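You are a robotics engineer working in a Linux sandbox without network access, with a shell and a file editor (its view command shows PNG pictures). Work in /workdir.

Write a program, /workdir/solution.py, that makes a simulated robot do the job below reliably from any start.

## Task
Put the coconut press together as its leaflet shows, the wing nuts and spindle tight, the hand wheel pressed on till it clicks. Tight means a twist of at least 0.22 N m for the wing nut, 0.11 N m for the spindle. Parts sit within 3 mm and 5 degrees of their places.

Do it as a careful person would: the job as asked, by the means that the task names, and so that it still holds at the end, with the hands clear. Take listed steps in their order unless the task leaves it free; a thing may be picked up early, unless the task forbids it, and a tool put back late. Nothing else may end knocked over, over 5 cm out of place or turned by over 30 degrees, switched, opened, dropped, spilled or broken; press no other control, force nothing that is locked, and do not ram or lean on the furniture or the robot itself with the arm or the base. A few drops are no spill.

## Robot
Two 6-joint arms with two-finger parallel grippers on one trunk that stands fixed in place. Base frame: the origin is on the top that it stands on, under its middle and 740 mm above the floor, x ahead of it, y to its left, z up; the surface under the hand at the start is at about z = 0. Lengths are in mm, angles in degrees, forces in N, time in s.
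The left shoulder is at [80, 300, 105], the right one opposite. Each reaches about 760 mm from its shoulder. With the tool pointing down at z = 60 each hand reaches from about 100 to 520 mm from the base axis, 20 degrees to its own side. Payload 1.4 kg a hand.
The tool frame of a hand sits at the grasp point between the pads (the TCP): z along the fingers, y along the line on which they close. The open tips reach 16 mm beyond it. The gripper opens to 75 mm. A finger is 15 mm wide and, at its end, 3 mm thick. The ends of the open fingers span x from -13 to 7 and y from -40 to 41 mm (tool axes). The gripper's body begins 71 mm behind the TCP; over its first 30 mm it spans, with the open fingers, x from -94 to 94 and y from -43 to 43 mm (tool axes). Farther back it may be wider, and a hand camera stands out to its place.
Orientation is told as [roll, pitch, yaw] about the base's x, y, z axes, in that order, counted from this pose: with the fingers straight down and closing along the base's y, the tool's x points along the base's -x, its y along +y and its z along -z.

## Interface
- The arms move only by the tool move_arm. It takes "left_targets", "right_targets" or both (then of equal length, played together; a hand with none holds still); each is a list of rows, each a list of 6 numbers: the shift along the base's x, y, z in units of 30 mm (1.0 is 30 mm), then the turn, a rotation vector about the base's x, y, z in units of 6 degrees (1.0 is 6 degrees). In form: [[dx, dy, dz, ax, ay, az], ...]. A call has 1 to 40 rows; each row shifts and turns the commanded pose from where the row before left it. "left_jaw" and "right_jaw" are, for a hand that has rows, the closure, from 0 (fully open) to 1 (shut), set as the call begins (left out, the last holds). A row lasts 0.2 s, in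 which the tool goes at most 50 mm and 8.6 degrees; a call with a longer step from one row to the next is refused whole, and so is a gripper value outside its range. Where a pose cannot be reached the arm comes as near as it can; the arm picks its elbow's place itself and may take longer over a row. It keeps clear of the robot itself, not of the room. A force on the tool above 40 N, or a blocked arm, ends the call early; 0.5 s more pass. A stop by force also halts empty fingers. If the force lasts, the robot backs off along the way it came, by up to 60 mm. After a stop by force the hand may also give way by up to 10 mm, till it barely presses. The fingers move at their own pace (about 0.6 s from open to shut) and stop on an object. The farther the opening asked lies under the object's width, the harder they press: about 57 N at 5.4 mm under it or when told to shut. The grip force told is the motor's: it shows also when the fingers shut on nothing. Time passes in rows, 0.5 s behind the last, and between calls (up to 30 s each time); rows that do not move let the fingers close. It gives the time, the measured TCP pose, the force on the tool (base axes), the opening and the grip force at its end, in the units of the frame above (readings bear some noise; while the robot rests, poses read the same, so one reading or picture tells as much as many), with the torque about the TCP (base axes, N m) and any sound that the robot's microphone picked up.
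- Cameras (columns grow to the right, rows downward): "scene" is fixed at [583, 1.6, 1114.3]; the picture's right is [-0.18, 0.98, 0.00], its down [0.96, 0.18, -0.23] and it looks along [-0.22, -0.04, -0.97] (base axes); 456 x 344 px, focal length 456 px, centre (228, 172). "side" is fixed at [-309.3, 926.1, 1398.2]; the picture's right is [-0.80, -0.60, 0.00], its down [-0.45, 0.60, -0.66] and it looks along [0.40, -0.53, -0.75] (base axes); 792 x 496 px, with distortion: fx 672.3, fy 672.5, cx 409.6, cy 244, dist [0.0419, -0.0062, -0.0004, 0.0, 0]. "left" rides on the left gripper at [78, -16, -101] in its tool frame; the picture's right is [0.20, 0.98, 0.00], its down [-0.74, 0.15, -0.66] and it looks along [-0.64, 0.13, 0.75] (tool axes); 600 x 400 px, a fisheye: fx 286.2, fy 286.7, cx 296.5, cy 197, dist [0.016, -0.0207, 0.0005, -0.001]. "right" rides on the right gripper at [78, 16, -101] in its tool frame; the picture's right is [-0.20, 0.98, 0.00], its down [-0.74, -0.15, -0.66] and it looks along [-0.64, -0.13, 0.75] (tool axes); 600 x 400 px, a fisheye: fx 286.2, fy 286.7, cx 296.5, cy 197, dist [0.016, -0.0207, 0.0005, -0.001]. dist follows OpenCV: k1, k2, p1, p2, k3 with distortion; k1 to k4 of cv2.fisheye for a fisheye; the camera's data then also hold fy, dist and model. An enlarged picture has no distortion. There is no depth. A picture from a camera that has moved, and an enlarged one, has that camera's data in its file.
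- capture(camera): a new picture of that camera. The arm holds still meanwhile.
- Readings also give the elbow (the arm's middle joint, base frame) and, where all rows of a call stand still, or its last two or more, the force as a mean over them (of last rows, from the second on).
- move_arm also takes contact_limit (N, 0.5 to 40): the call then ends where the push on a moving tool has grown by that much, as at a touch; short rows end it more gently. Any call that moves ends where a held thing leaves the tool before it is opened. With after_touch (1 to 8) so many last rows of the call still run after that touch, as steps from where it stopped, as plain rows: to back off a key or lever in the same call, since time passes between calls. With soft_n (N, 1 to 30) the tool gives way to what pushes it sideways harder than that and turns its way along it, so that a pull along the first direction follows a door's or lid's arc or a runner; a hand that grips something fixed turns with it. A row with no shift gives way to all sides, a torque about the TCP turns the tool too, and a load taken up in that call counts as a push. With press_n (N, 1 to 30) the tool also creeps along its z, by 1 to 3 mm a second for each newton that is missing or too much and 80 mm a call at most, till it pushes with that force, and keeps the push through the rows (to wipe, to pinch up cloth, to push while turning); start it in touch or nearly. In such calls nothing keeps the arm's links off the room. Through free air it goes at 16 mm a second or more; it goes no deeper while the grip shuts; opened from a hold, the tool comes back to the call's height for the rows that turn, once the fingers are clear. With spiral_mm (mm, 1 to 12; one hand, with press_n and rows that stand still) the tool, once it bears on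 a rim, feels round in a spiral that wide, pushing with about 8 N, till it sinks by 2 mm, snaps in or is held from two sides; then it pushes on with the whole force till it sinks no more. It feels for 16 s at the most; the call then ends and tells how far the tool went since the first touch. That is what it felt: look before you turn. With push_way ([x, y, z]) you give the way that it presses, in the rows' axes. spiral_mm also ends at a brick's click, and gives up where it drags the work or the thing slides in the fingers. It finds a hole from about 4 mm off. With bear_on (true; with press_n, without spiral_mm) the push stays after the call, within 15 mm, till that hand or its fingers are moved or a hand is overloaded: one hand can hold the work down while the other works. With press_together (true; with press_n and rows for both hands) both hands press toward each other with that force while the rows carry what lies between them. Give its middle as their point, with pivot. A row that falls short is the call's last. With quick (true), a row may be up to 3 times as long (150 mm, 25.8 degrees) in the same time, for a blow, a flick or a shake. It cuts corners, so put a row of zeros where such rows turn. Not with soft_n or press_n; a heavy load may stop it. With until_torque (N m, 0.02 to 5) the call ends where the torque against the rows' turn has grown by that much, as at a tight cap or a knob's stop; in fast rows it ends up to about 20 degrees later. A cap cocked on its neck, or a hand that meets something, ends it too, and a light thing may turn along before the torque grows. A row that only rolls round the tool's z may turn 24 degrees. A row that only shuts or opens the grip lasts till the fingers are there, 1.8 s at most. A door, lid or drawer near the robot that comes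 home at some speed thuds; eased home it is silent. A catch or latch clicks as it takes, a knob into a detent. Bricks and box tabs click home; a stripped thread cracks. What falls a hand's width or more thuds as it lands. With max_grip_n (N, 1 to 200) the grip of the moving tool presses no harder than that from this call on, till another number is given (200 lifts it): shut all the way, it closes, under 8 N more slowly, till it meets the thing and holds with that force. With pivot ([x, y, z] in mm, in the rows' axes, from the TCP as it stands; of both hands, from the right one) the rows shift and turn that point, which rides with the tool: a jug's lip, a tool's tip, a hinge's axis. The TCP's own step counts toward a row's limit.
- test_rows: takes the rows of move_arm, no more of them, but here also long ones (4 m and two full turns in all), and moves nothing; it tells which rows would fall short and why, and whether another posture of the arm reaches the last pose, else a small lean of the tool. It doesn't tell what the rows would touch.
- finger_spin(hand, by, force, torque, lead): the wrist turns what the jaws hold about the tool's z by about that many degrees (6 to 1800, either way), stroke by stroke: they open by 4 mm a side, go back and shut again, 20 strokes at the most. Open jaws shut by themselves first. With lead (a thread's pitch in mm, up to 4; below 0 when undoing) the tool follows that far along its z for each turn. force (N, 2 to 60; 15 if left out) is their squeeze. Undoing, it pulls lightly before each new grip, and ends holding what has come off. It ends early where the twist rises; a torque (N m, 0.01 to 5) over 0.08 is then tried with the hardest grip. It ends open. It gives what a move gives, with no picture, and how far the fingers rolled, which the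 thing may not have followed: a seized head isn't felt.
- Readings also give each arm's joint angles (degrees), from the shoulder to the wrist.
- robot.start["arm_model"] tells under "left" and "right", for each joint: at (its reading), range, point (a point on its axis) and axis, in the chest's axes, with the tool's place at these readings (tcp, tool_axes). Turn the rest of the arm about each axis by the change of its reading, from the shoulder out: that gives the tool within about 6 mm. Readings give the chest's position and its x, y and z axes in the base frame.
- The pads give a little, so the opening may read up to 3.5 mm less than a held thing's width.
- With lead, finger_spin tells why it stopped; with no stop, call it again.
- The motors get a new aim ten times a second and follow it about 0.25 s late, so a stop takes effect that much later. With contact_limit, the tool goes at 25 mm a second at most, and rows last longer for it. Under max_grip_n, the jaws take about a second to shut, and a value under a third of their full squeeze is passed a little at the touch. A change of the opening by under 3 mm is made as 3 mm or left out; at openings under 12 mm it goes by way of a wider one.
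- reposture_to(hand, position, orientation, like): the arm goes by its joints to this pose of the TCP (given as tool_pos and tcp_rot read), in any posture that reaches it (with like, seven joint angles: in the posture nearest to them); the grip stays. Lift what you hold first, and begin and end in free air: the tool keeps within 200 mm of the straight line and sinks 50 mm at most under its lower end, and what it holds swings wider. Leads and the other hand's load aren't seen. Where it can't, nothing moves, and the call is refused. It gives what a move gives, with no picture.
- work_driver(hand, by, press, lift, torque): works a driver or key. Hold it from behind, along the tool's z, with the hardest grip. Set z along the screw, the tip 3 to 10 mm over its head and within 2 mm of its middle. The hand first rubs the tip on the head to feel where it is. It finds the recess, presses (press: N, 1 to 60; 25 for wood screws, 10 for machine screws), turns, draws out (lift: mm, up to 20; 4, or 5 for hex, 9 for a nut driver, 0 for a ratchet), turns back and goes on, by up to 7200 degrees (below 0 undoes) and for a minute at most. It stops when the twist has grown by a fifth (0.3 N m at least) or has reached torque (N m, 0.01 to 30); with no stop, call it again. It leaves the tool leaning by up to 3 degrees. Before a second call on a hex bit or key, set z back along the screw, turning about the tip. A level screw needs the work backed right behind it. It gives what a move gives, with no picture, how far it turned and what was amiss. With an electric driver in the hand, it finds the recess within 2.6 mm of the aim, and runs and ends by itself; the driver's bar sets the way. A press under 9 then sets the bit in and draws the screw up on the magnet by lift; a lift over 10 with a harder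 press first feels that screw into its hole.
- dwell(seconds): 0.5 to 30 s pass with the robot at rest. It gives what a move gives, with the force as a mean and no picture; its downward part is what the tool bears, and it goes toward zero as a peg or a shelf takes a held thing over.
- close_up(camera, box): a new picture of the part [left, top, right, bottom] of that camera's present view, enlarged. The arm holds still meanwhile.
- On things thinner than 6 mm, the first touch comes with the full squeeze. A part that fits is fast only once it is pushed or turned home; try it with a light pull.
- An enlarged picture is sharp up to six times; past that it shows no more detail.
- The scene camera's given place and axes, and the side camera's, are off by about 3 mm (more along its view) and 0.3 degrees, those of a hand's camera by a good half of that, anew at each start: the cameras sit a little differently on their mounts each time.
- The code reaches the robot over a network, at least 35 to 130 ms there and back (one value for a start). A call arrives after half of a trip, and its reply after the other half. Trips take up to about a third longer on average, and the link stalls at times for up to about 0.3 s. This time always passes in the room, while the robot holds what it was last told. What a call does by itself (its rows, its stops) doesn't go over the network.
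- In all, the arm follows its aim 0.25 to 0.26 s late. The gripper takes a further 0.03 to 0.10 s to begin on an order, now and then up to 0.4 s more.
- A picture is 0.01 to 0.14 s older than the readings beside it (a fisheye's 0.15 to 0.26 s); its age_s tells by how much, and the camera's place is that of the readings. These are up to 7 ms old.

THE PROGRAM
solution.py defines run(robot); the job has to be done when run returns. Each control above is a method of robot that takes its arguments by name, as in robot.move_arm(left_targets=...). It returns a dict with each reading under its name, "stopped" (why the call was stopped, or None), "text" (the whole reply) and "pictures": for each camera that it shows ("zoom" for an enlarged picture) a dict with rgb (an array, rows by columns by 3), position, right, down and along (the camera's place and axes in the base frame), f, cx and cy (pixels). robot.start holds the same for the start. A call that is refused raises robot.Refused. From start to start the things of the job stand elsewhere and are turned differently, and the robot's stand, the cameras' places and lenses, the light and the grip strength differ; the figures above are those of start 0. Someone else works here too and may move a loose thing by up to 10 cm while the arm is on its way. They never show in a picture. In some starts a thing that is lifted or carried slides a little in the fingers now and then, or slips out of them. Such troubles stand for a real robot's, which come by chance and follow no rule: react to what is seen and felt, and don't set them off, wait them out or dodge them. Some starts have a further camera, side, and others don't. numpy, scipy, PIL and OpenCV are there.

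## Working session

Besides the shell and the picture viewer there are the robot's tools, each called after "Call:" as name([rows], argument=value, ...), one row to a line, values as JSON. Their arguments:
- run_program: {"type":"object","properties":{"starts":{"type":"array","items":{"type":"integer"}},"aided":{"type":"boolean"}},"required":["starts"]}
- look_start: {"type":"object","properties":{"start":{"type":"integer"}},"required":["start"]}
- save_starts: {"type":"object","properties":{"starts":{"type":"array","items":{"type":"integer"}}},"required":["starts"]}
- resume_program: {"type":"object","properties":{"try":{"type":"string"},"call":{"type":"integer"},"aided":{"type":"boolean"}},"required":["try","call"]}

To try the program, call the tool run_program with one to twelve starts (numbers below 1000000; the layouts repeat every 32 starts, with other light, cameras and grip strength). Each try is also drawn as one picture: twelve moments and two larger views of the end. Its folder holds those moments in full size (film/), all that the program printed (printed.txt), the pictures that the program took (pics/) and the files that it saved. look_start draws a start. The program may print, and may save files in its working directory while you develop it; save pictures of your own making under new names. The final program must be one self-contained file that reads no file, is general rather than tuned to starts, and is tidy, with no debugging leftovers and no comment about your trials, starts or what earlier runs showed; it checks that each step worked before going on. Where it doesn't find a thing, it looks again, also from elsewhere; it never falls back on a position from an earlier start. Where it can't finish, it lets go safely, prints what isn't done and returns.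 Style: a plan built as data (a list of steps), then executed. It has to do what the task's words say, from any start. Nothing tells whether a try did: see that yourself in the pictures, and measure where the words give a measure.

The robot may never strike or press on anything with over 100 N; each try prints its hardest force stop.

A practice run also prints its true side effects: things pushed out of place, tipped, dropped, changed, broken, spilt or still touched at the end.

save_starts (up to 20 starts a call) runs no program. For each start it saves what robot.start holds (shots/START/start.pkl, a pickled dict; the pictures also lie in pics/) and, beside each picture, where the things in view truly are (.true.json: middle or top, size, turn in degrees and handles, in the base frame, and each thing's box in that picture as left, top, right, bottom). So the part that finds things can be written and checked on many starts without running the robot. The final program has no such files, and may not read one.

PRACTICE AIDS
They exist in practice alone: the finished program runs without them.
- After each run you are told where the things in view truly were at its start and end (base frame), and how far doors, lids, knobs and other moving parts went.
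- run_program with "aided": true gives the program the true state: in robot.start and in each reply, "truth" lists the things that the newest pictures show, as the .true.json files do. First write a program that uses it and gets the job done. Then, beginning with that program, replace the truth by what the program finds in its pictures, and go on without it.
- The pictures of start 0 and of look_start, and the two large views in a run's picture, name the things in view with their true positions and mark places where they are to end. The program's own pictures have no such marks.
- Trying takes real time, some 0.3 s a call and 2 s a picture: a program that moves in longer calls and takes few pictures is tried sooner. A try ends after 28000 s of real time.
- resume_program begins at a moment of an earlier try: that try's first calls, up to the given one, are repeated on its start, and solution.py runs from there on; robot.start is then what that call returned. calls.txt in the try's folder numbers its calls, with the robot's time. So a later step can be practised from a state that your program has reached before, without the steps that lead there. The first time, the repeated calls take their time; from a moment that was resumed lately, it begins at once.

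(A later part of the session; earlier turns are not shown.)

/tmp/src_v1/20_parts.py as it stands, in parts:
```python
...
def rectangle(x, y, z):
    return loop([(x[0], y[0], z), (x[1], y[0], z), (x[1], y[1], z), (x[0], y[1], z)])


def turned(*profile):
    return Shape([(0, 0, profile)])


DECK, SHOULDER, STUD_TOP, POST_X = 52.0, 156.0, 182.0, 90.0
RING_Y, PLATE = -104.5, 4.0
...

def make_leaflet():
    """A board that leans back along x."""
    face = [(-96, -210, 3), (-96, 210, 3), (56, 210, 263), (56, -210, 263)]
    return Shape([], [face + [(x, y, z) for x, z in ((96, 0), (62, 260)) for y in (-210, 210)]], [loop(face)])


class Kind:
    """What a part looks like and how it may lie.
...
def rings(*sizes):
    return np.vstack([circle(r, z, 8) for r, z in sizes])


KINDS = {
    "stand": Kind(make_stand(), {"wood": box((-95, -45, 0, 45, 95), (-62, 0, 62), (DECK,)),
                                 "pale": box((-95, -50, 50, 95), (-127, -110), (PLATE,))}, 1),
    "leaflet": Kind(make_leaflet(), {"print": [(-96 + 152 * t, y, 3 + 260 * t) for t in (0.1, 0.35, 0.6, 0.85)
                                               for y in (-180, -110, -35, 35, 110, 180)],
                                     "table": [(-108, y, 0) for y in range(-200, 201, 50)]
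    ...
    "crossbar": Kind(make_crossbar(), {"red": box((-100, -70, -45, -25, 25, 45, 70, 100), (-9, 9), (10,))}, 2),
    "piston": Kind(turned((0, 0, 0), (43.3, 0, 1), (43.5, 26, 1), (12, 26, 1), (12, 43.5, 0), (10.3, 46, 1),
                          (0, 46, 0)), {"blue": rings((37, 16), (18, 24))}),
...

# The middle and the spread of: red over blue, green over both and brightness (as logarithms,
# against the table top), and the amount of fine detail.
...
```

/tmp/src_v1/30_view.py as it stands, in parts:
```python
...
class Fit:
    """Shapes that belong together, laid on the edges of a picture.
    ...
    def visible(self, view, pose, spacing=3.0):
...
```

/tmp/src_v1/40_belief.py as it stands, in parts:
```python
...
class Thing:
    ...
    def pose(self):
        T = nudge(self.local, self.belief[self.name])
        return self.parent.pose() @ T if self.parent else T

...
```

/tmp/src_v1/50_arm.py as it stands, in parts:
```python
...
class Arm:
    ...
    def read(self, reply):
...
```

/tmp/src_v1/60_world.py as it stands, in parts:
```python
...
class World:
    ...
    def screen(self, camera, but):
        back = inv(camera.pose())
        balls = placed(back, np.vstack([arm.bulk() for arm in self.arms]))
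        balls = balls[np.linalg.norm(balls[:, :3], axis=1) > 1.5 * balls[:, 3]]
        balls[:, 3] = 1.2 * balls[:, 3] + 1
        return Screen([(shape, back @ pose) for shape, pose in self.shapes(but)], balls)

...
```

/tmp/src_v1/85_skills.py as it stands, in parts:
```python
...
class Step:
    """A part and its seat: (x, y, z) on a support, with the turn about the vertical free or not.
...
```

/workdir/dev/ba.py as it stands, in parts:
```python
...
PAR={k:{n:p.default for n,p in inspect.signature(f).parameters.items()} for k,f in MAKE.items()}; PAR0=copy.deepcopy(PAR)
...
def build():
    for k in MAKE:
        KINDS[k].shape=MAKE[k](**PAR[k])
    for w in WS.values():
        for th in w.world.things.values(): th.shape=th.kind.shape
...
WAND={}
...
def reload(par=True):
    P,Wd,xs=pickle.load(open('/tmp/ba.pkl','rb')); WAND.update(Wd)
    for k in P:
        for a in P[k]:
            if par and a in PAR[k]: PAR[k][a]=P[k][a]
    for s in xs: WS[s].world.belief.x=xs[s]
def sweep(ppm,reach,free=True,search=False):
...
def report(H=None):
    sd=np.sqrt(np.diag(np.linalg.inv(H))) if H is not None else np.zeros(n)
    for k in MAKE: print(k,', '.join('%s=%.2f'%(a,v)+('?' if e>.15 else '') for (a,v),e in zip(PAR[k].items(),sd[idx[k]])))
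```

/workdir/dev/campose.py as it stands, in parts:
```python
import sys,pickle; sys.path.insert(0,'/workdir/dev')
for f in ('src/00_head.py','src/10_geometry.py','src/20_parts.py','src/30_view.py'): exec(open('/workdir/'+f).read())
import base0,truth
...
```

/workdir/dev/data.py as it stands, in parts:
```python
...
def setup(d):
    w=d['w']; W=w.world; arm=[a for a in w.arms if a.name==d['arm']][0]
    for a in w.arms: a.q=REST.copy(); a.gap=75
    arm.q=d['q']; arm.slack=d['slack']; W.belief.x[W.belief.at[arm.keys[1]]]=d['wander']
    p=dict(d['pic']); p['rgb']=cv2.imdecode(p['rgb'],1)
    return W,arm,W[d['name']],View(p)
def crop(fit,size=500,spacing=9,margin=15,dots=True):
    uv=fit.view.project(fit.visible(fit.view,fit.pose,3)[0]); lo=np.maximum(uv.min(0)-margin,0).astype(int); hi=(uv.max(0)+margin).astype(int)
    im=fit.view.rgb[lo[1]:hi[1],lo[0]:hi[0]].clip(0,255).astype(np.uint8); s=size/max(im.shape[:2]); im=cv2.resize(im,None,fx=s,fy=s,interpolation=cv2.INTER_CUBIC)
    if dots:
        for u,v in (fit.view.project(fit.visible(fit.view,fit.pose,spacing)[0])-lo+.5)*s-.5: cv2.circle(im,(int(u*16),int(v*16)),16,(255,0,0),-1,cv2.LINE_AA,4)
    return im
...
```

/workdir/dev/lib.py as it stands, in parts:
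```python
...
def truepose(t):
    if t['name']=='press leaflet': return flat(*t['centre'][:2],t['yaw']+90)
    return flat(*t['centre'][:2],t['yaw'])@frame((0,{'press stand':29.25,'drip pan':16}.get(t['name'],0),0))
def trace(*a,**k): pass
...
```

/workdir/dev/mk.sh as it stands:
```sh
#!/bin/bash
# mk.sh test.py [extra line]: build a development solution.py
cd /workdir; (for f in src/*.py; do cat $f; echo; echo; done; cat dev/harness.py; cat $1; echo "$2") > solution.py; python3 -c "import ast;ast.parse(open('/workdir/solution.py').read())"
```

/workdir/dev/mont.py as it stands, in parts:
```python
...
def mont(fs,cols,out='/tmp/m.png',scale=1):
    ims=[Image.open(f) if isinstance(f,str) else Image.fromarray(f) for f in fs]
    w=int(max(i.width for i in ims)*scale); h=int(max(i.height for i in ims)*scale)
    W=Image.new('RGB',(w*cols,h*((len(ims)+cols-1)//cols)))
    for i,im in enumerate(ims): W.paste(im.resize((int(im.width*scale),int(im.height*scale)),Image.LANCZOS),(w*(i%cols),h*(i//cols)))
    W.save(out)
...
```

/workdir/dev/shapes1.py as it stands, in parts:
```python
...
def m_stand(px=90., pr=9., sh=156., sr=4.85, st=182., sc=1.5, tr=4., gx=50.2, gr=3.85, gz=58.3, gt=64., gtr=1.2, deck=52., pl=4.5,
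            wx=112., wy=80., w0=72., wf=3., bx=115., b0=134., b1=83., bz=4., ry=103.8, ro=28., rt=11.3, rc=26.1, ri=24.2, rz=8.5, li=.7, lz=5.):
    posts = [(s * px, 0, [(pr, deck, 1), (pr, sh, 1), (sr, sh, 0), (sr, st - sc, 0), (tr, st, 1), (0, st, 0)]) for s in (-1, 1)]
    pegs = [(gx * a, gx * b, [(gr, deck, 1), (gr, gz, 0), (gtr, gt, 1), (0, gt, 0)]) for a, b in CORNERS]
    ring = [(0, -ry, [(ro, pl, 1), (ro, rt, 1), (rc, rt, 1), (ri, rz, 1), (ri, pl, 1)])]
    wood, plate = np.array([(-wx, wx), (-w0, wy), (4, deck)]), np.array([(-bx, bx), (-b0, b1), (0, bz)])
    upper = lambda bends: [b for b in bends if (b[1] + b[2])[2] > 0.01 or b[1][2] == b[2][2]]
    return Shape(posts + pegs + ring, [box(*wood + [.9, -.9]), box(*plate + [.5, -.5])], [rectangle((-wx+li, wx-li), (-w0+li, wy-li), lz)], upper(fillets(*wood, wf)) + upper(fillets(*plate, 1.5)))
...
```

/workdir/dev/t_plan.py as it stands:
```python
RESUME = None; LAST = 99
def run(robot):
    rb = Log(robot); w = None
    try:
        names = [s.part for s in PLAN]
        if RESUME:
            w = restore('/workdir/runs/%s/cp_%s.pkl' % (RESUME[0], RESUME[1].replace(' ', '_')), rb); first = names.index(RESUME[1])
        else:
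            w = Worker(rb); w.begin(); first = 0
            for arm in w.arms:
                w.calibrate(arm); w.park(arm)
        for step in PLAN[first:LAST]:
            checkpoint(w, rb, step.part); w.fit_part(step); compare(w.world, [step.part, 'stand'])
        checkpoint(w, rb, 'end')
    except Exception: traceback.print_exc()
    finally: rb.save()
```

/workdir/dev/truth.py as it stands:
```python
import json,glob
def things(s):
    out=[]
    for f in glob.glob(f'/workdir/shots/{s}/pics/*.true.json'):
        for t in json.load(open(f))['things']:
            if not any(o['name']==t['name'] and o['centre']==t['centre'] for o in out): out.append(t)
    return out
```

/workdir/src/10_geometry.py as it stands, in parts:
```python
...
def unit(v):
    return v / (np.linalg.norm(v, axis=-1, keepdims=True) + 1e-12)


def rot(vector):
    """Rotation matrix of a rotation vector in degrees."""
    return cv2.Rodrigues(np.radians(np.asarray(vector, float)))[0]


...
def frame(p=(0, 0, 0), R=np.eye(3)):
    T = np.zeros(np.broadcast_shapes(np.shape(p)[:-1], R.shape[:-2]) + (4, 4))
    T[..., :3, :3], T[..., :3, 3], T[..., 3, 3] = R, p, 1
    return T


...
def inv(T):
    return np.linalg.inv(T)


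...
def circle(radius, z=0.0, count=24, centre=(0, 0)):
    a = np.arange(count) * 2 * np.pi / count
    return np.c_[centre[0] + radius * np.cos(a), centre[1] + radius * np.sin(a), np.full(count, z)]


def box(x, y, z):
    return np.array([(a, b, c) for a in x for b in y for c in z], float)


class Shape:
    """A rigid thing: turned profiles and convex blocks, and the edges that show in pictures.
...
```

View /tmp/m.png

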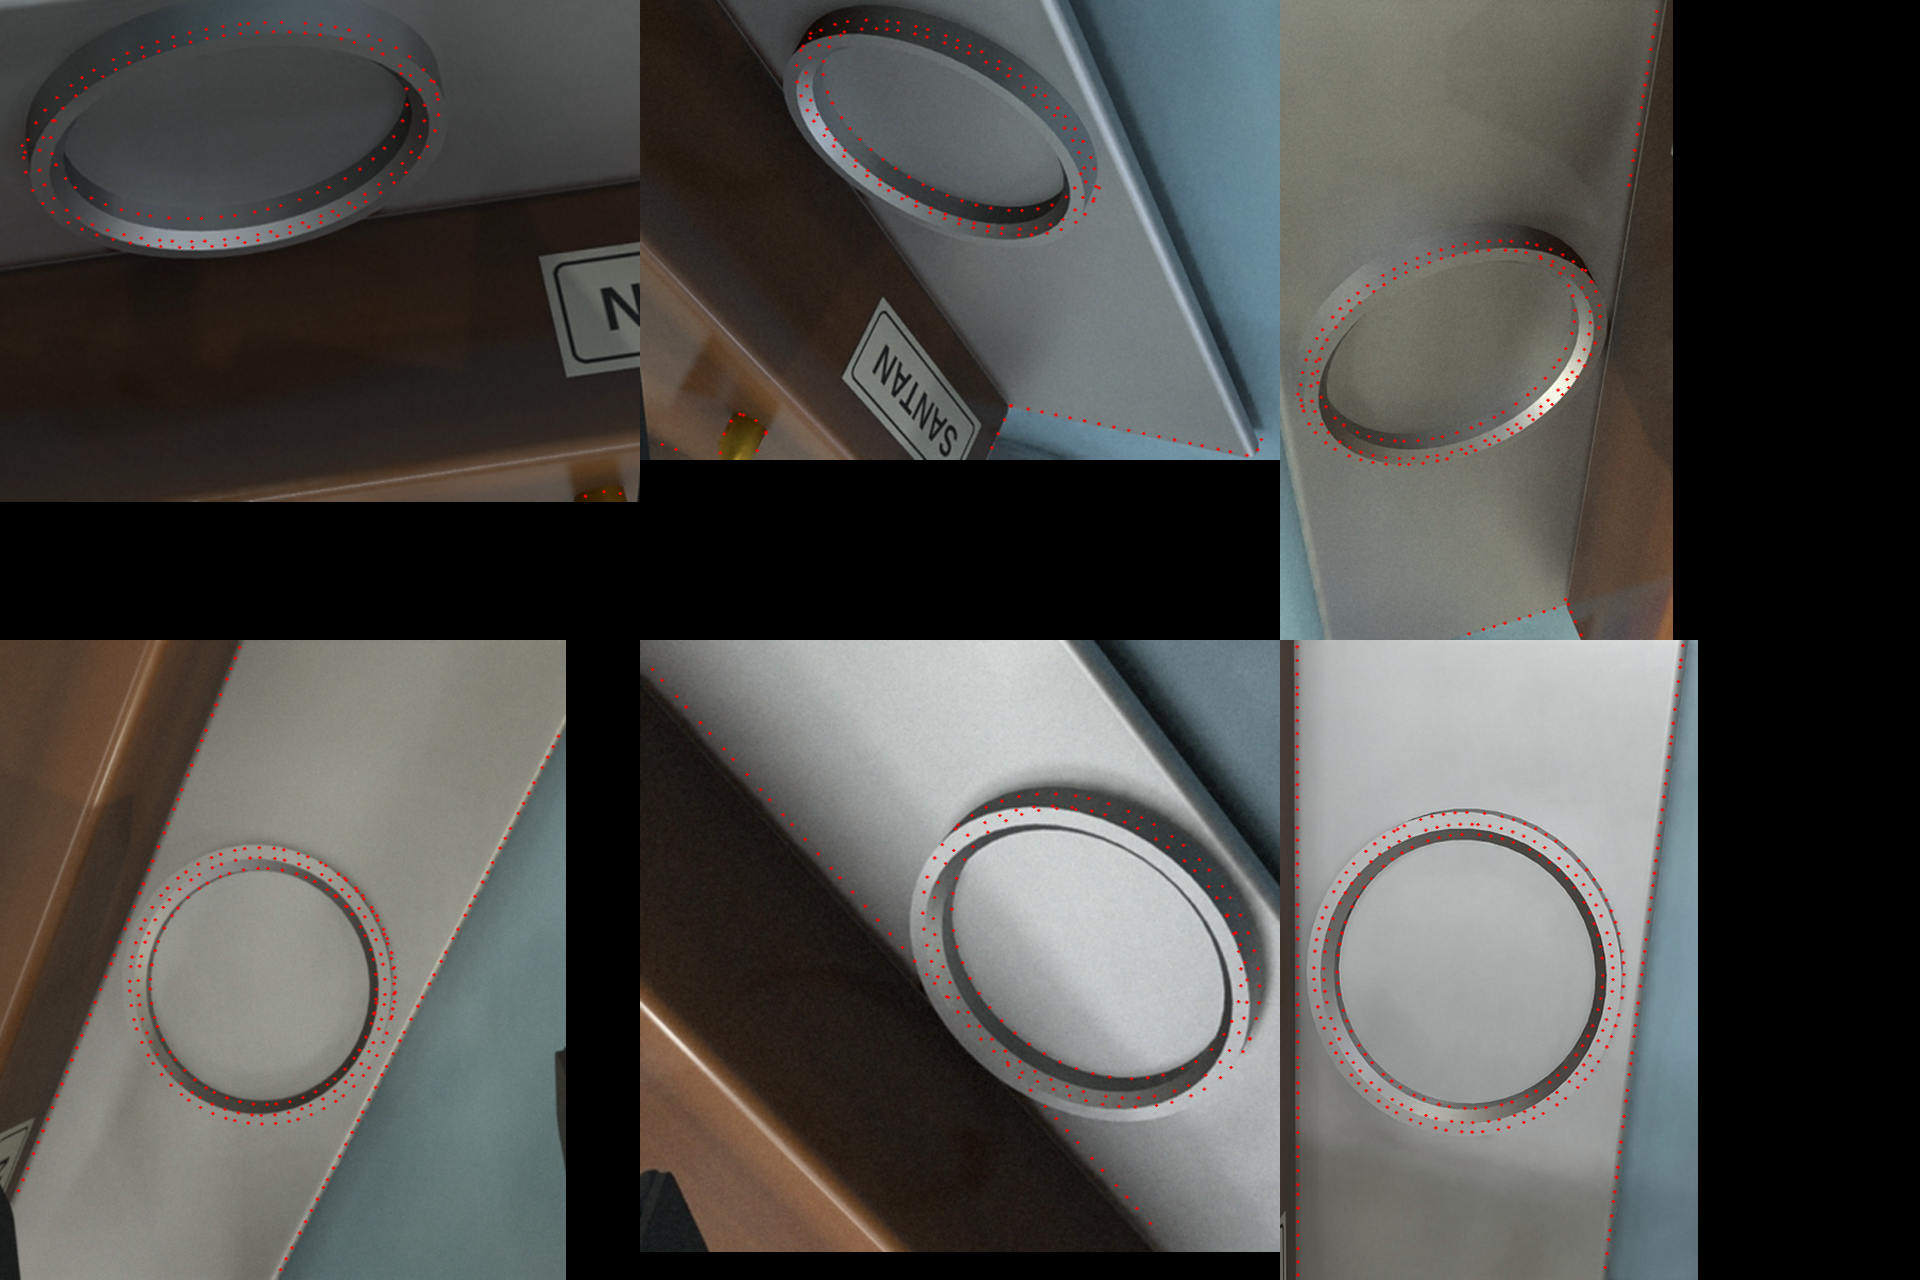

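```bash
cd /workdir && sed -i 's/(-b0, b1), (0, bz)\])/(-b0, b1), (0, pl)])/' dev/shapes1.py && cat > /tmp/v.py <<'E'
exec(open('/workdir/dev/ba.py').read())
reload(); new=dict(pl=7.5,lz=7.5,rt=14.5,ro=29,rc=26.3,rz=11.7,ri=24,ry=103.)
PAR['stand'].update(new); PAR0['stand'].update(new)
sweep(2,2.5); sweep(3,3); H=sweep(4,2.5); report(H)
E
time python3 /tmp/v.py | grep -e stand
```

```text
2 2.5 {'stand': 0.7, 'pan': 0.78, 'crossbar': 0.94, 'piston': 0.91, 'block': 0.87, 'cylinder': 0.81, 'sieve': 0.97, 'bag': 0.83, 'nut': 0.94, 'beaker': 0.88, 'spindle': 0.69, 'wheel': 0.93} wander [0.32 0.28 0.27 0.08 0.08 0.07]
3 3 {'stand': 0.77, 'pan': 0.79, 'crossbar': 0.94, 'piston': 0.91, 'block': 0.88, 'cylinder': 0.84, 'sieve': 0.97, 'bag': 0.8, 'nut': 0.94, 'beaker': 0.92, 'spindle': 0.63, 'wheel': 0.94} wander [0.32 0.27 0.26 0.08 0.08 0.07]
4 2.5 {'stand': 0.83, 'pan': 0.8, 'crossbar': 0.95, 'piston': 0.91, 'block': 0.87, 'cylinder': 0.87, 'sieve': 0.98, 'bag': 0.73, 'nut': 0.95, 'beaker': 0.93, 'spindle': 0.64, 'wheel': 0.95} wander [0.32 0.28 0.26 0.08 0.08 0.06]
stand px=89.81, pr=8.97, sh=155.87, sr=4.84, st=181.81, sc=2.88, tr=4.00, gx=50.23, gr=3.86, gz=58.42, gt=63.96, gtr=1.20, deck=52.06, pl=8.17, wx=111.67, wy=79.75, w0=71.55, wf=3.23, bx=114.04, b0=134.06, b1=81.35, bz=4.00?, ry=102.75, ro=27.96, rt=14.07, rc=25.38, ri=23.47, rz=11.72, li=0.26, lz=8.32
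real	3m24.980s
user	6m28.178s
sys	0m3.725s
```

```bash
cd /workdir && cat > /tmp/v.py <<'E'
exec(open('/workdir/dev/ba.py').read())
reload(); new=dict(pl=8,lz=8,rt=14,ro=28,rc=25.5,rz=11.7,ri=23.5,ry=103.,bx=114,b1=82)
PAR0['stand'].update(new)
H=sweep(4,2.); report(H); build()
ims=[]
for nm,k in (('spindle',5),('bag',2),('pan',1)):
    S=[]
    for d in D:
        if d['name']!=nm: continue
        d['wander']=WAND[d['s'],d['view']]; W,arm,th,v=setup(d)
        f=Fit(v,[(th.shape,frame())],inv(arm.camera.pose())@th.pose(),W.screen(arm.camera,(th,)))
        if not v.fisheye: S.append((len(f.visible(v,f.pose)[0]),f))
    S.sort(key=lambda e:-e[0]); ims+=[crop(f,480,14) for _,f in S[:3*k:3]]
mont(ims,4)
E
rm /tmp/m.png; time python3 /tmp/v.py
```

```text
4 2.0 {'stand': 0.84, 'pan': 0.81, 'crossbar': 0.95, 'piston': 0.91, 'block': 0.87, 'cylinder': 0.88, 'sieve': 0.98, 'bag': 0.72, 'nut': 0.96, 'beaker': 0.93, 'spindle': 0.66, 'wheel': 0.95} wander [0.32 0.27 0.25 0.07 0.08 0.06]
stand px=89.80, pr=8.97, sh=155.84, sr=4.84, st=181.77, sc=2.82, tr=4.00, gx=50.23, gr=3.86, gz=58.40, gt=63.94, gtr=1.20, deck=52.04, pl=8.14, wx=111.64, wy=79.74, w0=71.57, wf=3.22, bx=114.04, b0=134.05, b1=81.33, bz=4.00?, ry=102.73, ro=27.93, rt=14.06, rc=25.38, ri=23.45, rz=11.88, li=0.26, lz=8.41
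pan ro=65.85, ri=62.94, h=20.04, fl=4.12, pr=3.98, pz=9.08, pt=12.03, ptr=1.46, sR=52.08, sr=2.97, sz=9.02, st=12.62?, str_=1.14?, w=10.54, L=97.93, sh=13.70, wi=10.49, rb=65.49
crossbar L=105.56, w=15.82, t=11.86, br=14.27, bt=22.15, cr=8.87, ir=7.48, iz=20.43, hx=89.76, hr=5.58, z0=0.59
nut r=10.34, h=16.07, ri=5.23, t=1.86, z1=4.04, x2=19.71, z2=8.39, x3=22.12, z3=20.90, x4=20.30, z4=23.58, x5=14.27, z5=23.74, x6=9.85
wheel R=25.74, A=1.54, z0=12.77?, z1=25.52?, c1=1.25?, d1=1.35?, c0=1.36?, d0=1.56?, hr=11.44?, hc=0.70?
piston r=43.33, c=0.89, cz=3.09, h=26.08, kr=11.92, kz=44.53, kt=10.50, H=46.10
sieve r=43.04, z1=3.41, r2=41.43, z2=5.03, kr=7.95, kz=17.93, kt=5.02, H=20.95
bag r0=34.46?, r1=39.84, r2=40.49, r3=41.20, r4=40.63, r5=39.61, z6=46.45, z7=48.61?, tr=10.58, tz=51.97, nr=10.64, kr=12.90, H=65.80
cylinder r=46.90, ri=45.00?, br=46.32, b=1.47, z0=1.93, z1=86.43
block r=31.76, h=27.93, cr=7.83
beaker r0=20.74, r1=22.51, z1=1.75, r2=25.55, z2=36.89, ro=26.31, H=38.88, ri=24.18, rf=21.28, zf=2.29
spindle r0=4.92, r=6.80, z0=4.46, cr=14.21, c0=50.00, c1=63.53, pr=4.95, pz=72.84, pt=3.56, H=74.55
real	1m10.947s
user	2m14.292s
sys	0m1.737s
```

View /tmp/m.png

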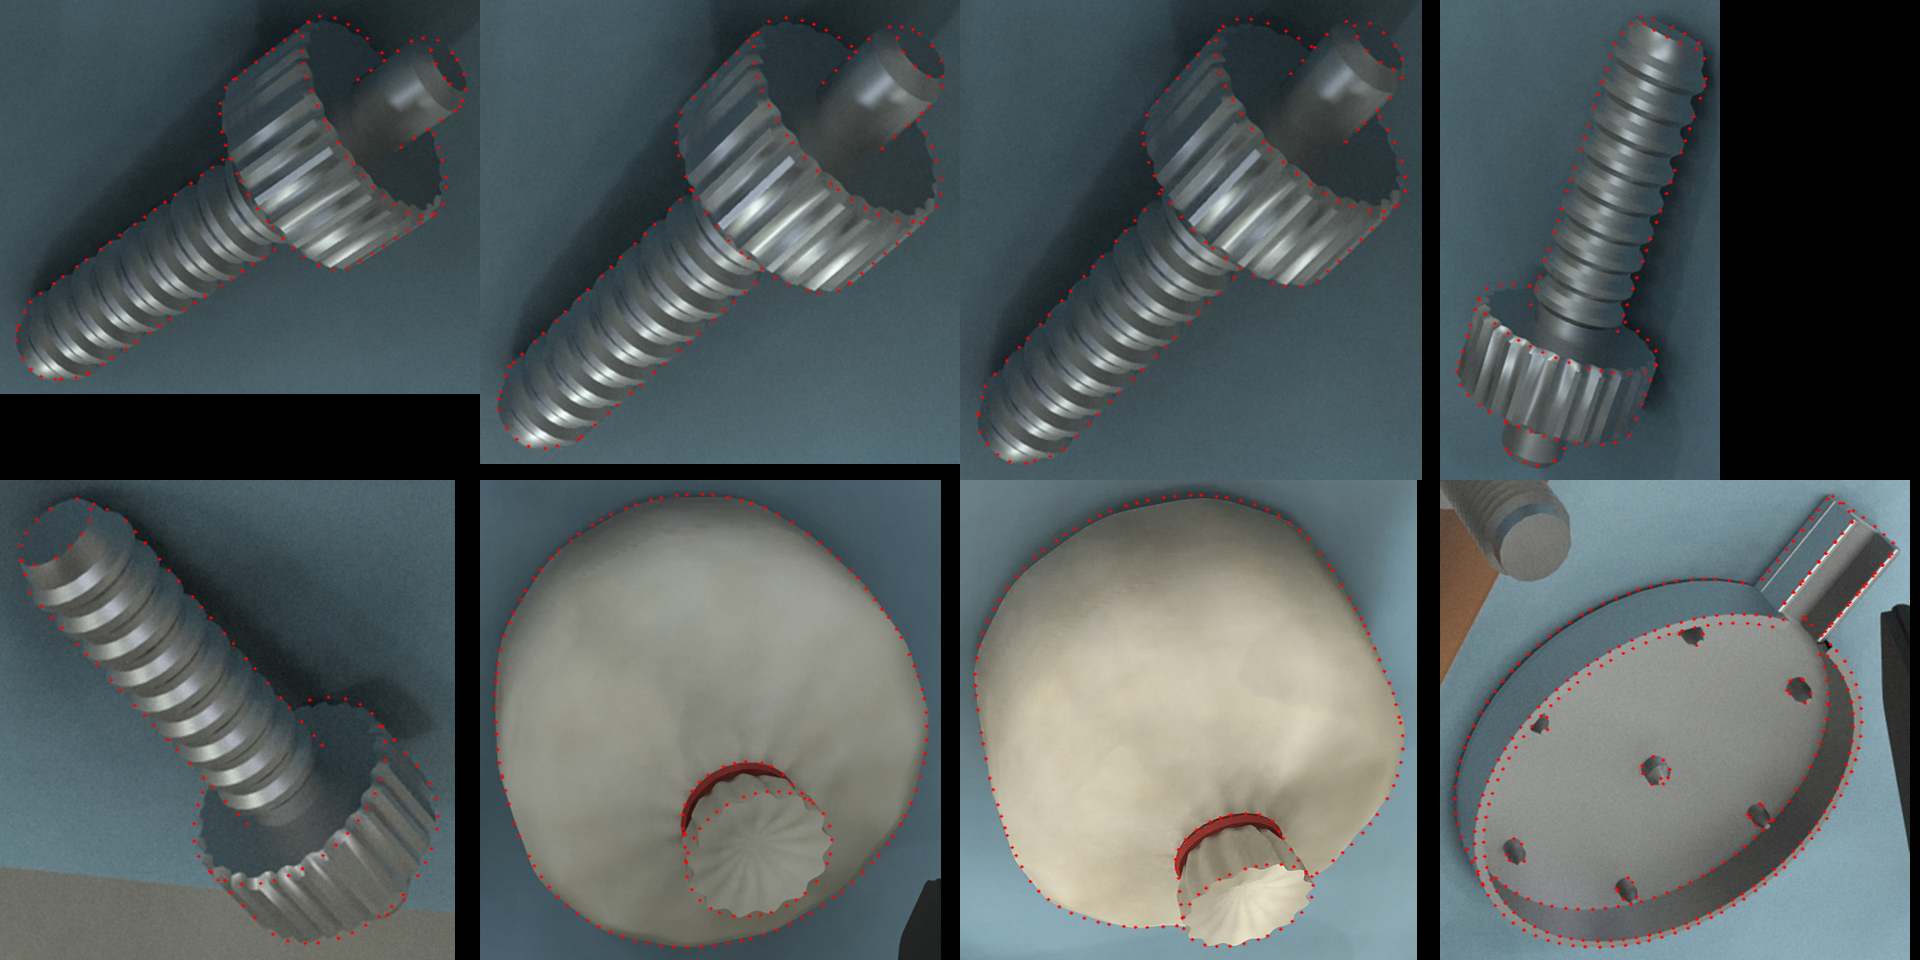

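```bash
cd /workdir && python3 - <<'E'
s=open('src/20_parts.py').read()
a=s.index('DECK, SHOULDER'); b=s.index('def make_leaflet')
s=s[:a]+'''def rounded_top(x, y, z, radius):
    """The upper and the upright edges of a block with rounded edges, as bends."""
    size, bends = np.array([x, y, z], float) + [radius, -radius], []
    for axis, angle in itertools.product(range(3), range(15, 360, 30)):
        before, out, after = (np.roll(rot(X * (angle + turn)) @ Y, axis) for turn in (-15, 0, 15))
        ends = [np.where(out > 0.1, size[:, 1], np.where(out < -0.1, size[:, 0], size[:, k])) for k in (0, 1)]
        if out[2] > -0.1:
            bends.append((ends + radius * out, before, after))
    return bends


def bead(r, z, radius, first, last):
    return [(r + radius * np.cos(a), z + radius * np.sin(a), 0) for a in np.radians(np.arange(first, last + 1, 30))]


PLATE, DECK, SHOULDER, STUD_TOP, POST_X, RING_Y = 8.0, 52.0, 156.0, 182.0, 89.9, -102.8
CORNERS = list(itertools.product((-1, 1), repeat=2))


def make_stand():
    """Origin on the table midway between the posts; the beaker's ring lies along -y."""
    posts = [(s * POST_X, 0, [(9, DECK, 1), (9, SHOULDER, 1), (4.85, SHOULDER, 0), (4.85, STUD_TOP - 2.6, 0),
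                              (4, STUD_TOP - 0.1, 1), (0, STUD_TOP - 0.1, 0)]) for s in (-1, 1)]
    pegs = [(50.25 * a, 50.25 * b, [(3.85, DECK, 1), (3.85, 58.4, 0), (1.2, 64, 1), (0, 64, 0)]) for a, b in CORNERS]
    ring = [(0, RING_Y, [(27.95, PLATE, 1), (27.95, 14, 1), (25.4, 14, 1), (23.45, 11.9, 1), (23.45, PLATE, 1)])]
    wood = np.array([(-111.7, 111.7), (-71.6, 79.75), (4, DECK)])
    plate = np.array([(-114.1, 114.1), (-134.1, 81.5), (0, PLATE)])
    return Shape(posts + pegs + ring, [box(*wood + [0.9, -0.9]), box(*plate + [0.5, -0.5])],
                 [rectangle((-111.4, 111.4), (-71.3, 79.5), PLATE + 0.4)],
                 rounded_top(*wood, 3.2) + rounded_top(*plate, 1.5))


def make_pan():
    """The spout points along -y."""
    dish = [(0, 0, 0), (65.6, 0, 1), (65.9, 20, 1), (63, 20, 1), (63, 4, 1), (4, 4, 1), (4, 9, 0), (1.5, 12, 1),
            (0, 12, 0)]
    studs = [(x, y, [(3, 4, 1), (3, 9, 0), (1.1, 12.6, 0)]) for x, y, _ in circle(52.1, 0, 6)]
    lines = [[(10.5 * s, -66, z), (10.5 * s, -98, z)] for s in (-1, 1) for z in (0, 13.7)]
    lines.append([(-10.5, -98, 13.7), (-10.5, -98, 0), (10.5, -98, 0), (10.5, -98, 13.7)])
    spout = [box(x, (-98, -65), (0, z)) for x, z in (((-10.5, 10.5), 2.5), ((-10.5, -9), 13.7), ((9, 10.5), 13.7))]
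    return Shape([(0, 0, dish)] + studs, spout, lines)


def make_crossbar():
    size = ((-105.7, 105.7), (-15.85, 15.85))
    boss = (0, 0, [(14.25, 12, 1), (14.25, 22, 1), (8.7, 22, 1), (7.5, 20.4, 0), (7.5, 12, 0)])
    holes = [(s * POST_X, 0, [(5.6, 11.9, 1), (5.6, 11.5, 0)]) for s in (-1, 1)]
    lines = [rectangle(*size, z) for z in (0.4, 11.9)]
    lines += [[(105.7 * a, 15.85 * b, 0), (105.7 * a, 15.85 * b, 11.9)] for a, b in CORNERS]
    return Shape([boss] + holes, [box(*size, (0, 11.9))], lines)


def make_nut():
    """The wings lie along x."""
    wing = ((10.35, 4), (19.7, 8.4), (22.1, 20.9), (20.3, 23.6), (14.3, 23.7), (9.85, 16))
    faces = [[(s * x, y, z) for x, z in wing] for s in (-1, 1) for y in (-1.9, 1.9)]
    hub = [(5.25, 0, 0), (10.35, 0, 1), (10.35, 16, 1), (5.25, 16, 1), (5.25, 0, 0)]
    return Shape([(0, 0, hub)], [faces[0] + faces[1], faces[2] + faces[3]], faces)


def make_wheel():
    """Six lobes, one of them along x."""
    a = np.arange(73) * np.pi / 36
    rim = lambda r, z: np.c_[(r + 1.55 * np.cos(6 * a))[:, None] * np.c_[np.cos(a), np.sin(a)], np.full(73, z)]
    under, low, high, top = rim(24.4, 12.8), rim(25.75, 14.3), rim(25.75, 24.2), rim(24.5, 25.5)
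    out = unit(np.cross(low[np.r_[1:73, 1]] - low[np.r_[71, 0:72]], Z))
    bends = [(under, -Z, out - Z), (low, out - Z, out), (high, out, out + Z), (top, out + Z, Z)]
    bends += [([low[k], high[k]], out[k] + out[k - 1], out[k] + out[k + 1]) for k in range(1, 72)]
    core = np.vstack([circle(26.2, z, 6) for z in (13.4, 25)])
    return Shape([(0, 0, [(0, 0, 0), (10.8, 0, 0), (11.5, 0.7, 0), (11.5, 12.8, 0)])], [core], bends=bends)


'''+s[b:]
a=s.index('    "piston": Kind('); b=s.index('# The middle and the spread')
s=s[:a]+'''    "piston": Kind(turned((0, 0, 0), (42.4, 0, 0), (43.4, 3, 1), (43.4, 26, 1), (11.9, 26, 1), (11.9, 44.5, 1),
                          (10.5, 46, 1), (0, 46, 0)), {"blue": rings((37, 16), (18, 24))}),
    "sieve": Kind(turned((0, 0, 0), (43, 0, 1), (43, 3.4, 0), (41.4, 5, 0), (8, 5, 1), (8, 18, 1), (5, 21, 1),
                         (0, 21, 0)), {"brass": rings((37, 4), (18, 4))}),
    "bag": Kind(turned((0, 0, 0), (35.5, 0, 0), (39.5, 3, 0), (40.6, 9, 0), (41.25, 22, 0), (40.7, 36, 0),
                       (39.5, 42, 0), (33, 46.4, 0), (20, 48.8, 0), (10.6, 51.9, 1), (10.6, 54, 0), (12.9, 65.7, 1),
                       (0, 65.7, 0)), {"cream": rings((33, 32), (16, 48))}),
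    "cylinder": Kind(turned((45, 0, 0), *bead(46.4, 1.6, 1.5, -75, 45), (47, 3.2, 0), (47, 84.8, 0),
                            *bead(46.4, 86.4, 1.5, -45, 195), (45, 84.8, 0), (45, 0, 0)),
                     {"steel": rings((40, 20), (40, 72), (20, 48))}),
    "block": Kind(turned((0, 0, 0), (31.8, 0, 1), (31.8, 28, 1), (7.85, 28, 1), (7.4, 27, 0), (7.4, 2, 0)),
                  {"wood": rings((26, 16), (17, 24))}),
    "beaker": Kind(turned((0, 0, 0), (20.8, 0, 0), (22.5, 1.8, 0), (25.55, 36.9, 0), (26.3, 36.9, 1), (26.3, 38.9, 1),
                          (24.2, 38.9, 1), (21.3, 2.3, 1), (0, 2.3, 0)), {"grey": rings((17, 24), (8, 16))}),
    "wheel": Kind(make_wheel(), {"black": rings((19, 20), (8, 20))}, 6),
    "nut": Kind(make_nut(), {"brass": np.vstack([circle(7.5, 12, 6), box((-17, -12, 12, 17), (0,), (16,))])}, 2),
    "spindle": Kind(turned((0, 0, 0), (4.5, 0, 1), (6.7, 4, 0), (6.7, 50, 0), (13.8, 50, 1), (13.8, 63.7, 1),
                           (4.95, 63.7, 0), (4.95, 73, 0), (3.6, 74.7, 1), (0, 74.7, 0)),
                    {"metal": np.vstack([box((0,), (0,), range(6, 72, 8)), box((0,), (-8, 8), (54, 60))])},
                    rests=((0, 81.2, 0),)),
}

'''+s[b:]
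open('src/20_parts.py','w').write(s)
E
sed -i "s/'press stand':29.25/'press stand':26.3/" dev/lib.py
python3 -c "
exec(open('dev/lib.py').read())
for k,v in KINDS.items(): print(k,v.shape.low,v.shape.high,len(v.shape.points),len(v.shape.skin))
print(KINDS['spindle'].rests)"; python3 - <<'E'
import sys; sys.path.insert(0,'/workdir/dev')
import truth
for t in truth.things(0): print(t)
E
```

```text
stand [-113.6 -133.6    0.5] [113.6  81.  181.9] 7475 596
leaflet [ -96. -210.    0.] [ 96. 210. 263.] 1442 212
pan [-65.9 -98.    0. ] [65.9 65.9 20. ] 2081 460
crossbar [-105.7   -15.85    0.  ] [105.7   15.85  22.  ] 1372 185
piston [-43.4 -43.4   0. ] [43.4 43.4 46. ] 1028 237
sieve [-43. -43.   0.] [43. 43. 21.] 931 180
bag [-41.25 -41.25   0.  ] [41.25 41.25 65.7 ] 1844 347
cylinder [-47.85 -47.85   0.  ] [47.85 47.85 87.85] 4122 462
block [-31.8 -31.8   0. ] [31.8 31.8 28. ] 495 147
beaker [-26.3 -26.3   0. ] [26.3 26.3 38.9] 888 141
wheel [-26.2  -22.69   0.  ] [26.2  22.69 25.  ] 1502 114
nut [-22.1  -10.35   0.  ] [22.1  10.35 23.7 ] 327 35
spindle [-13.8 -13.8   0. ] [13.8 13.8 74.7] 298 80
[array([[  0.15,   0.  ,   0.99, -36.91],
       [  0.  ,   1.  ,   0.  ,  -0.  ],
       [ -0.99,   0.  ,   0.15,   6.01],
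       [  0.  ,   0.  ,   0.  ,   1.  ]])]
{'name': 'press stand', 'centre': [360.0, -46.0, 91.0], 'size': [230.0, 217.0, 182.0], 'yaw': -88.0, 'tilt': 0, 'foot_top_z': [0.0, 182.0], 'box': [380, 190, 484, 308]}
{'name': 'drip pan', 'centre': [319.0, 173.0, 10.0], 'size': [132.0, 164.0, 20.0], 'yaw': -87.0, 'tilt': 0, 'foot_top_z': [0.0, 20.0], 'box': [358, 297, 402, 343]}
{'name': 'sieve disc', 'centre': [278.0, 321.0, 11.0], 'size': [86.0, 86.0, 21.0], 'yaw': 144.0, 'tilt': 0, 'foot_top_z': [0.0, 21.0], 'box': [347, 358, 384, 390]}
{'name': 'pulp bag', 'centre': [545.0, 313.0, 33.0], 'size': [82.0, 82.0, 65.0], 'yaw': -112.0, 'tilt': 0, 'foot_top_z': [0.0, 65.0], 'box': [267, 295, 302, 329]}
{'name': 'press cylinder', 'centre': [477.0, 151.0, 44.0], 'size': [96.0, 96.0, 88.0], 'yaw': -4.0, 'tilt': 0, 'foot_top_z': [0.0, 88.0], 'box': [330, 266, 366, 303]}
{'name': 'piston', 'centre': [401.0, -257.0, 23.0], 'size': [87.0, 87.0, 46.0], 'yaw': -3.0, 'tilt': 0, 'foot_top_z': [0.0, 46.0], 'box': [443, 194, 474, 221]}
{'name': 'crossbar', 'centre': [514.0, -261.0, 11.0], 'size': [212.0, 32.0, 22.0], 'yaw': -85.0, 'tilt': 0, 'foot_top_z': [0.0, 22.0], 'box': [404, 170, 450, 217]}
{'name': 'enamel beaker', 'centre': [322.0, -446.0, 19.0], 'size': [52.0, 52.0, 39.0], 'yaw': 90.0, 'tilt': 0, 'foot_top_z': [0.0, 39.0], 'box': [508, 170, 526, 191]}
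{'name': 'wing nut', 'centre': [418.0, -414.0, 12.0], 'size': [44.0, 21.0, 24.0], 'yaw': -105.0, 'tilt': 0, 'foot_top_z': [0.0, 24.0], 'box': [477, 170, 489, 181]}
{'name': 'wing nut', 'centre': [588.0, -306.0, 12.0], 'size': [44.0, 21.0, 24.0], 'yaw': -75.0, 'tilt': 0, 'foot_top_z': [0.0, 24.0], 'box': [413, 166, 420, 179]}
{'name': 'spindle', 'centre': [185.0, -444.0, 12.0], 'size': [28.0, 28.0, 75.0], 'yaw': -134.0, 'tilt': 82, 'foot_top_z': [-11.0, 34.0], 'box': [546, 193, 563, 210]}
{'name': 'hand wheel', 'centre': [173.0, -358.0, 13.0], 'size': [53.0, 53.0, 26.0], 'yaw': -73.0, 'tilt': 0, 'foot_top_z': [0.0, 26.0], 'box': [535, 211, 556, 228]}
{'name': 'spindle block', 'centre': [310.0, -360.0, 14.0], 'size': [64.0, 64.0, 28.0], 'yaw': 90.0, 'tilt': 0, 'foot_top_z': [0.0, 28.0], 'box': [493, 189, 516, 212]}
{'name': 'cross divider', 'centre': [340.0, 466.0, 35.0], 'size': [170.0, 6.0, 36.0], 'yaw': 0.0, 'tilt': 0, 'foot_top_z': [17.0, 53.0], 'box': [274, 372, 333, 423]}
{'name': 'locking peg', 'centre': [510.0, 475.0, 46.0], 'size': [18.0, 18.0, 64.0], 'yaw': 90.0, 'tilt': 0, 'foot_top_z': [14.0, 78.0], 'box': [239, 348, 248, 362]}
{'name': 'end wall', 'centre': [340.0, 508.0, 35.0], 'size': [198.0, 18.0, 36.0], 'yaw': 0.0, 'tilt': 0, 'foot_top_z': [17.0, 53.0], 'box': [254, 381, 327, 443]}
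```

```bash
cd /workdir && sed -i 's/(-134.1, 81.5), (0, PLATE)\])/(-134.1, 81.5), (-0.5, PLATE)])/; s/rests=((0, 81.2, 0),)/rests=((0, 81.7, 0),)/' src/20_parts.py && cat > src/90_main.py <<'E'
# ---------------------------------------------------------------- the job

PLAN = [
    Step("beaker", "stand", (0, RING_Y, PLATE), (44, 6), 0.7),
    Step("pan", "stand", (0, 0, DECK), (12,), 0.9, free=False),
    Step("sieve", "pan", (0, 0, 4), (8,), 0.8),
    Step("bag", "sieve", (0, 0, 5), (16,), 0.7, beside=("pan",)),
    Step("cylinder", "pan", (0, 0, 4), (70, 9), 0.9, beside=("bag",)),
    Step("piston", "cylinder", (0, 0, 50), (38,), 0.7),
    Step("crossbar", "stand", (0, 0, SHOULDER), (26,), 0.6, free=False),
]
E
sed -i '/if False else None/d' src/85_skills.py && dev/mk.sh dev/t_plan.py && echo ok
```

```text
ok
```

Call:
run_program(starts=[0,12,18], aided=true)

```text
start 0: the program ran to its end; ended at 102 s after 108 calls; force stops 0; side effects: none; picture: runs/019_start0/film.png
truly, at the start (base frame, mm): press stand middle [360.0, -46.0, 91.0], turned -88.0 degrees; drip pan middle [319.0, 173.0, 10.0], turned -87.0 degrees; sieve disc middle [278.0, 321.0, 11.0], turned 144.0 degrees; pulp bag middle [545.0, 313.0, 33.0], turned -112.0 degrees; press cylinder middle [477.0, 151.0, 44.0], turned -4.0 degrees; piston middle [401.0, -257.0, 23.0], turned -3.0 degrees; crossbar middle [514.0, -261.0, 11.0], turned -85.0 degrees; enamel beaker middle [322.0, -446.0, 19.0], turned 90.0 degrees; wing nut middle [418.0, -414.0, 12.0], turned -105.0 degrees; wing nut middle [588.0, -306.0, 12.0], turned -75.0 degrees; spindle middle [185.0, -444.0, 12.0], turned -134.0 degrees; hand wheel middle [173.0, -358.0, 13.0], turned -73.0 degrees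; spindle block middle [310.0, -360.0, 14.0], turned 90.0 degrees; cross divider middle [340.0, 466.0, 35.0], turned 0.0 degrees; locking peg middle [510.0, 475.0, 46.0], turned 90.0 degrees; end wall middle [340.0, 508.0, 35.0], turned 0.0 degrees
truly, at the end (base frame, mm): press stand middle [360.0, -46.0, 91.0], turned -88.0 degrees; drip pan middle [319.0, 173.0, 10.0], turned -87.0 degrees; sieve disc middle [278.0, 321.0, 11.0], turned 144.0 degrees; pulp bag middle [545.0, 313.0, 33.0], turned -112.0 degrees; press cylinder middle [477.0, 151.0, 44.0], turned -4.0 degrees; piston middle [401.0, -257.0, 23.0], turned -3.0 degrees; crossbar middle [514.0, -261.0, 11.0], turned -85.0 degrees; enamel beaker middle [283.0, -50.0, 27.0], turned 123.0 degrees; wing nut middle [418.0, -414.0, 12.0], turned -105.0 degrees; wing nut middle [588.0, -306.0, 12.0], turned -75.0 degrees; spindle middle [185.0, -444.0, 12.0], turned -134.0 degrees; hand wheel middle [173.0, -358.0, 13.0], turned -73.0 degrees; spindle block middle [310.0, -360.0, 14.0], turned 90.0 degrees; press leaflet middle [644.0, -25.0, 133.0], turned -90.0 degrees; end wall middle [340.0, 508.0, 35.0], turned 0.0 degrees; cross divider middle [340.0, 550.0, 35.0], turned 0.0 degrees
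truly, parts that move: floor fan vanes turns from 0 (shut) to 180 (open) degrees: 0 at the start, 0 to 0 on the way, 0 at the end
cp beaker 51; cp pan 108; Traceback (most recent call last):
  File "solution.py", line 1777, in run
    checkpoint(w, rb, step.part); w.fit_part(step); compare(w.world, [step.part, 'stand'])
                                  ~~~~~~~~~~^^^^^^
  File "solution.py", line 1676, in fit_part
    raise Trouble(f"no grip takes the {thing.name} to its seat")
<run_path>.Trouble: no grip takes the pan to its seat
{'capture': (10, 7), 'close_up': (68, 41), 'move_arm': (30, 54)} real 115 cpu 14 sim 101.2

start 12: the program ran to its end; ended at 352 s after 347 calls; force stops 0; side effects: none; picture: runs/019_start12/film.png
truly, at the start (base frame, mm): press stand middle [238.0, 5.0, 91.0], turned -3.0 degrees; drip pan middle [269.0, 226.0, 10.0], turned -102.0 degrees; sieve disc middle [230.0, 384.0, 11.0], turned -109.0 degrees; pulp bag middle [505.0, 365.0, 33.0], turned -60.0 degrees; press cylinder middle [437.0, 177.0, 44.0], turned -81.0 degrees; piston middle [169.0, -189.0, 23.0], turned -147.0 degrees; crossbar middle [545.0, -327.0, 11.0], turned 44.0 degrees; enamel beaker middle [376.0, -223.0, 19.0], turned 37.0 degrees; wing nut middle [375.0, -309.0, 12.0], turned 103.0 degrees; wing nut middle [284.0, -222.0, 12.0], turned -120.0 degrees; spindle middle [394.0, -411.0, 12.0], turned 131.0 degrees; hand wheel middle [185.0, -314.0, 13.0], turned 179.0 degrees; spindle block middle [260.0, -310.0, 14.0], turned 90.0 degrees; locking peg middle [460.0, 525.0, 46.0], turned 90.0 degrees; cross divider middle [290.0, 516.0, 35.0], turned 0.0 degrees; locking peg middle [460.0, 575.0, 46.0], turned 90.0 degrees
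truly, at the end (base frame, mm): press stand middle [238.0, 5.0, 91.0], turned -3.0 degrees; drip pan middle [239.0, 14.0, 62.0], turned -3.0 degrees; sieve disc middle [239.0, 30.0, 67.0], turned -173.0 degrees; pulp bag middle [238.0, 30.0, 94.0], turned -91.0 degrees; press cylinder middle [241.0, 31.0, 100.0], turned -173.0 degrees; piston middle [241.0, 30.0, 130.0], turned -134.0 degrees; crossbar middle [545.0, -327.0, 11.0], turned 44.0 degrees; enamel beaker middle [233.0, -72.0, 27.0], turned 94.0 degrees; wing nut middle [375.0, -309.0, 12.0], turned 103.0 degrees; wing nut middle [284.0, -222.0, 12.0], turned -120.0 degrees; spindle middle [394.0, -411.0, 12.0], turned 131.0 degrees; hand wheel middle [185.0, -314.0, 13.0], turned 179.0 degrees; press leaflet middle [594.0, 25.0, 133.0], turned -90.0 degrees; spindle block middle [260.0, -310.0, 14.0], turned 90.0 degrees
cp beaker 60; cp pan 107; cp sieve 153; cp bag 193; cp cylinder 241; cp piston 297; cp crossbar 347; Traceback (most recent call last):
  File "solution.py", line 1777, in run
    checkpoint(w, rb, step.part); w.fit_part(step); compare(w.world, [step.part, 'stand'])
                                  ~~~~~~~~~~^^^^^^
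  File "solution.py", line 1676, in fit_part
    raise Trouble(f"no grip takes the {thing.name} to its seat")
<run_path>.Trouble: no grip takes the crossbar to its seat
{'capture': (33, 26), 'close_up': (187, 132), 'move_arm': (127, 201)} real 394 cpu 38 sim 351.7

start 18: the program ran to its end; ended at 103 s after 102 calls; force stops 0; side effects: none; picture: runs/019_start18/film.png
truly, at the start (base frame, mm): press stand middle [324.0, 98.0, 91.0], turned -91.0 degrees; drip pan middle [267.0, 306.0, 10.0], turned -84.0 degrees; sieve disc middle [161.0, 477.0, 11.0], turned -160.0 degrees; pulp bag middle [437.0, 499.0, 33.0], turned -104.0 degrees; press cylinder middle [445.0, 320.0, 44.0], turned -90.0 degrees; piston middle [211.0, -84.0, 23.0], turned -91.0 degrees; crossbar middle [386.0, -178.0, 11.0], turned -81.0 degrees; enamel beaker middle [54.0, -137.0, 19.0], turned 149.0 degrees; wing nut middle [490.0, -223.0, 12.0], turned -159.0 degrees; wing nut middle [363.0, -325.0, 12.0], turned 92.0 degrees; spindle middle [96.0, 73.0, 12.0], turned -170.0 degrees; hand wheel middle [242.0, -311.0, 13.0], turned -71.0 degrees; spindle block middle [260.0, -210.0, 14.0], turned 90.0 degrees; press leaflet middle [594.0, 125.0, 133.0], turned -90.0 degrees; locking peg middle [460.0, 625.0, 46.0], turned 90.0 degrees; cross divider middle [290.0, 616.0, 35.0], turned 0.0 degrees
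truly, at the end (base frame, mm): press stand middle [324.0, 98.0, 91.0], turned -91.0 degrees; drip pan middle [267.0, 306.0, 10.0], turned -84.0 degrees; sieve disc middle [161.0, 477.0, 11.0], turned -160.0 degrees; pulp bag middle [437.0, 499.0, 33.0], turned -104.0 degrees; press cylinder middle [445.0, 320.0, 44.0], turned -90.0 degrees; piston middle [112.0, -71.0, 23.0], turned -92.0 degrees; crossbar middle [386.0, -178.0, 11.0], turned -81.0 degrees; enamel beaker middle [247.0, 99.0, 27.0], turned 5.0 degrees; wing nut middle [490.0, -223.0, 12.0], turned -159.0 degrees; wing nut middle [363.0, -325.0, 12.0], turned 92.0 degrees; spindle middle [96.0, 73.0, 12.0], turned -170.0 degrees; hand wheel middle [242.0, -311.0, 13.0], turned -71.0 degrees; spindle block middle [260.0, -210.0, 14.0], turned 90.0 degrees; press leaflet middle [594.0, 125.0, 133.0], turned -90.0 degrees; cross divider middle [290.0, 616.0, 35.0], turned 0.0 degrees; end wall middle [290.0, 658.0, 35.0], turned 0.0 degrees
truly, parts that move: floor fan vanes turns from 0 (shut) to 180 (open) degrees: 0 at the start, 0 to 0 on the way, 0 at the end
cp beaker 51; cp pan 102; Traceback (most recent call last):
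  File "solution.py", line 1777, in run
    checkpoint(w, rb, step.part); w.fit_part(step); compare(w.world, [step.part, 'stand'])
                                  ~~~~~~~~~~^^^^^^
  File "solution.py", line 1676, in fit_part
    raise Trouble(f"no grip takes the {thing.name} to its seat")
<run_path>.Trouble: no grip takes the pan to its seat
{'capture': (10, 8), 'close_up': (68, 43), 'move_arm': (24, 51)} real 115 cpu 14 sim 102.3
```

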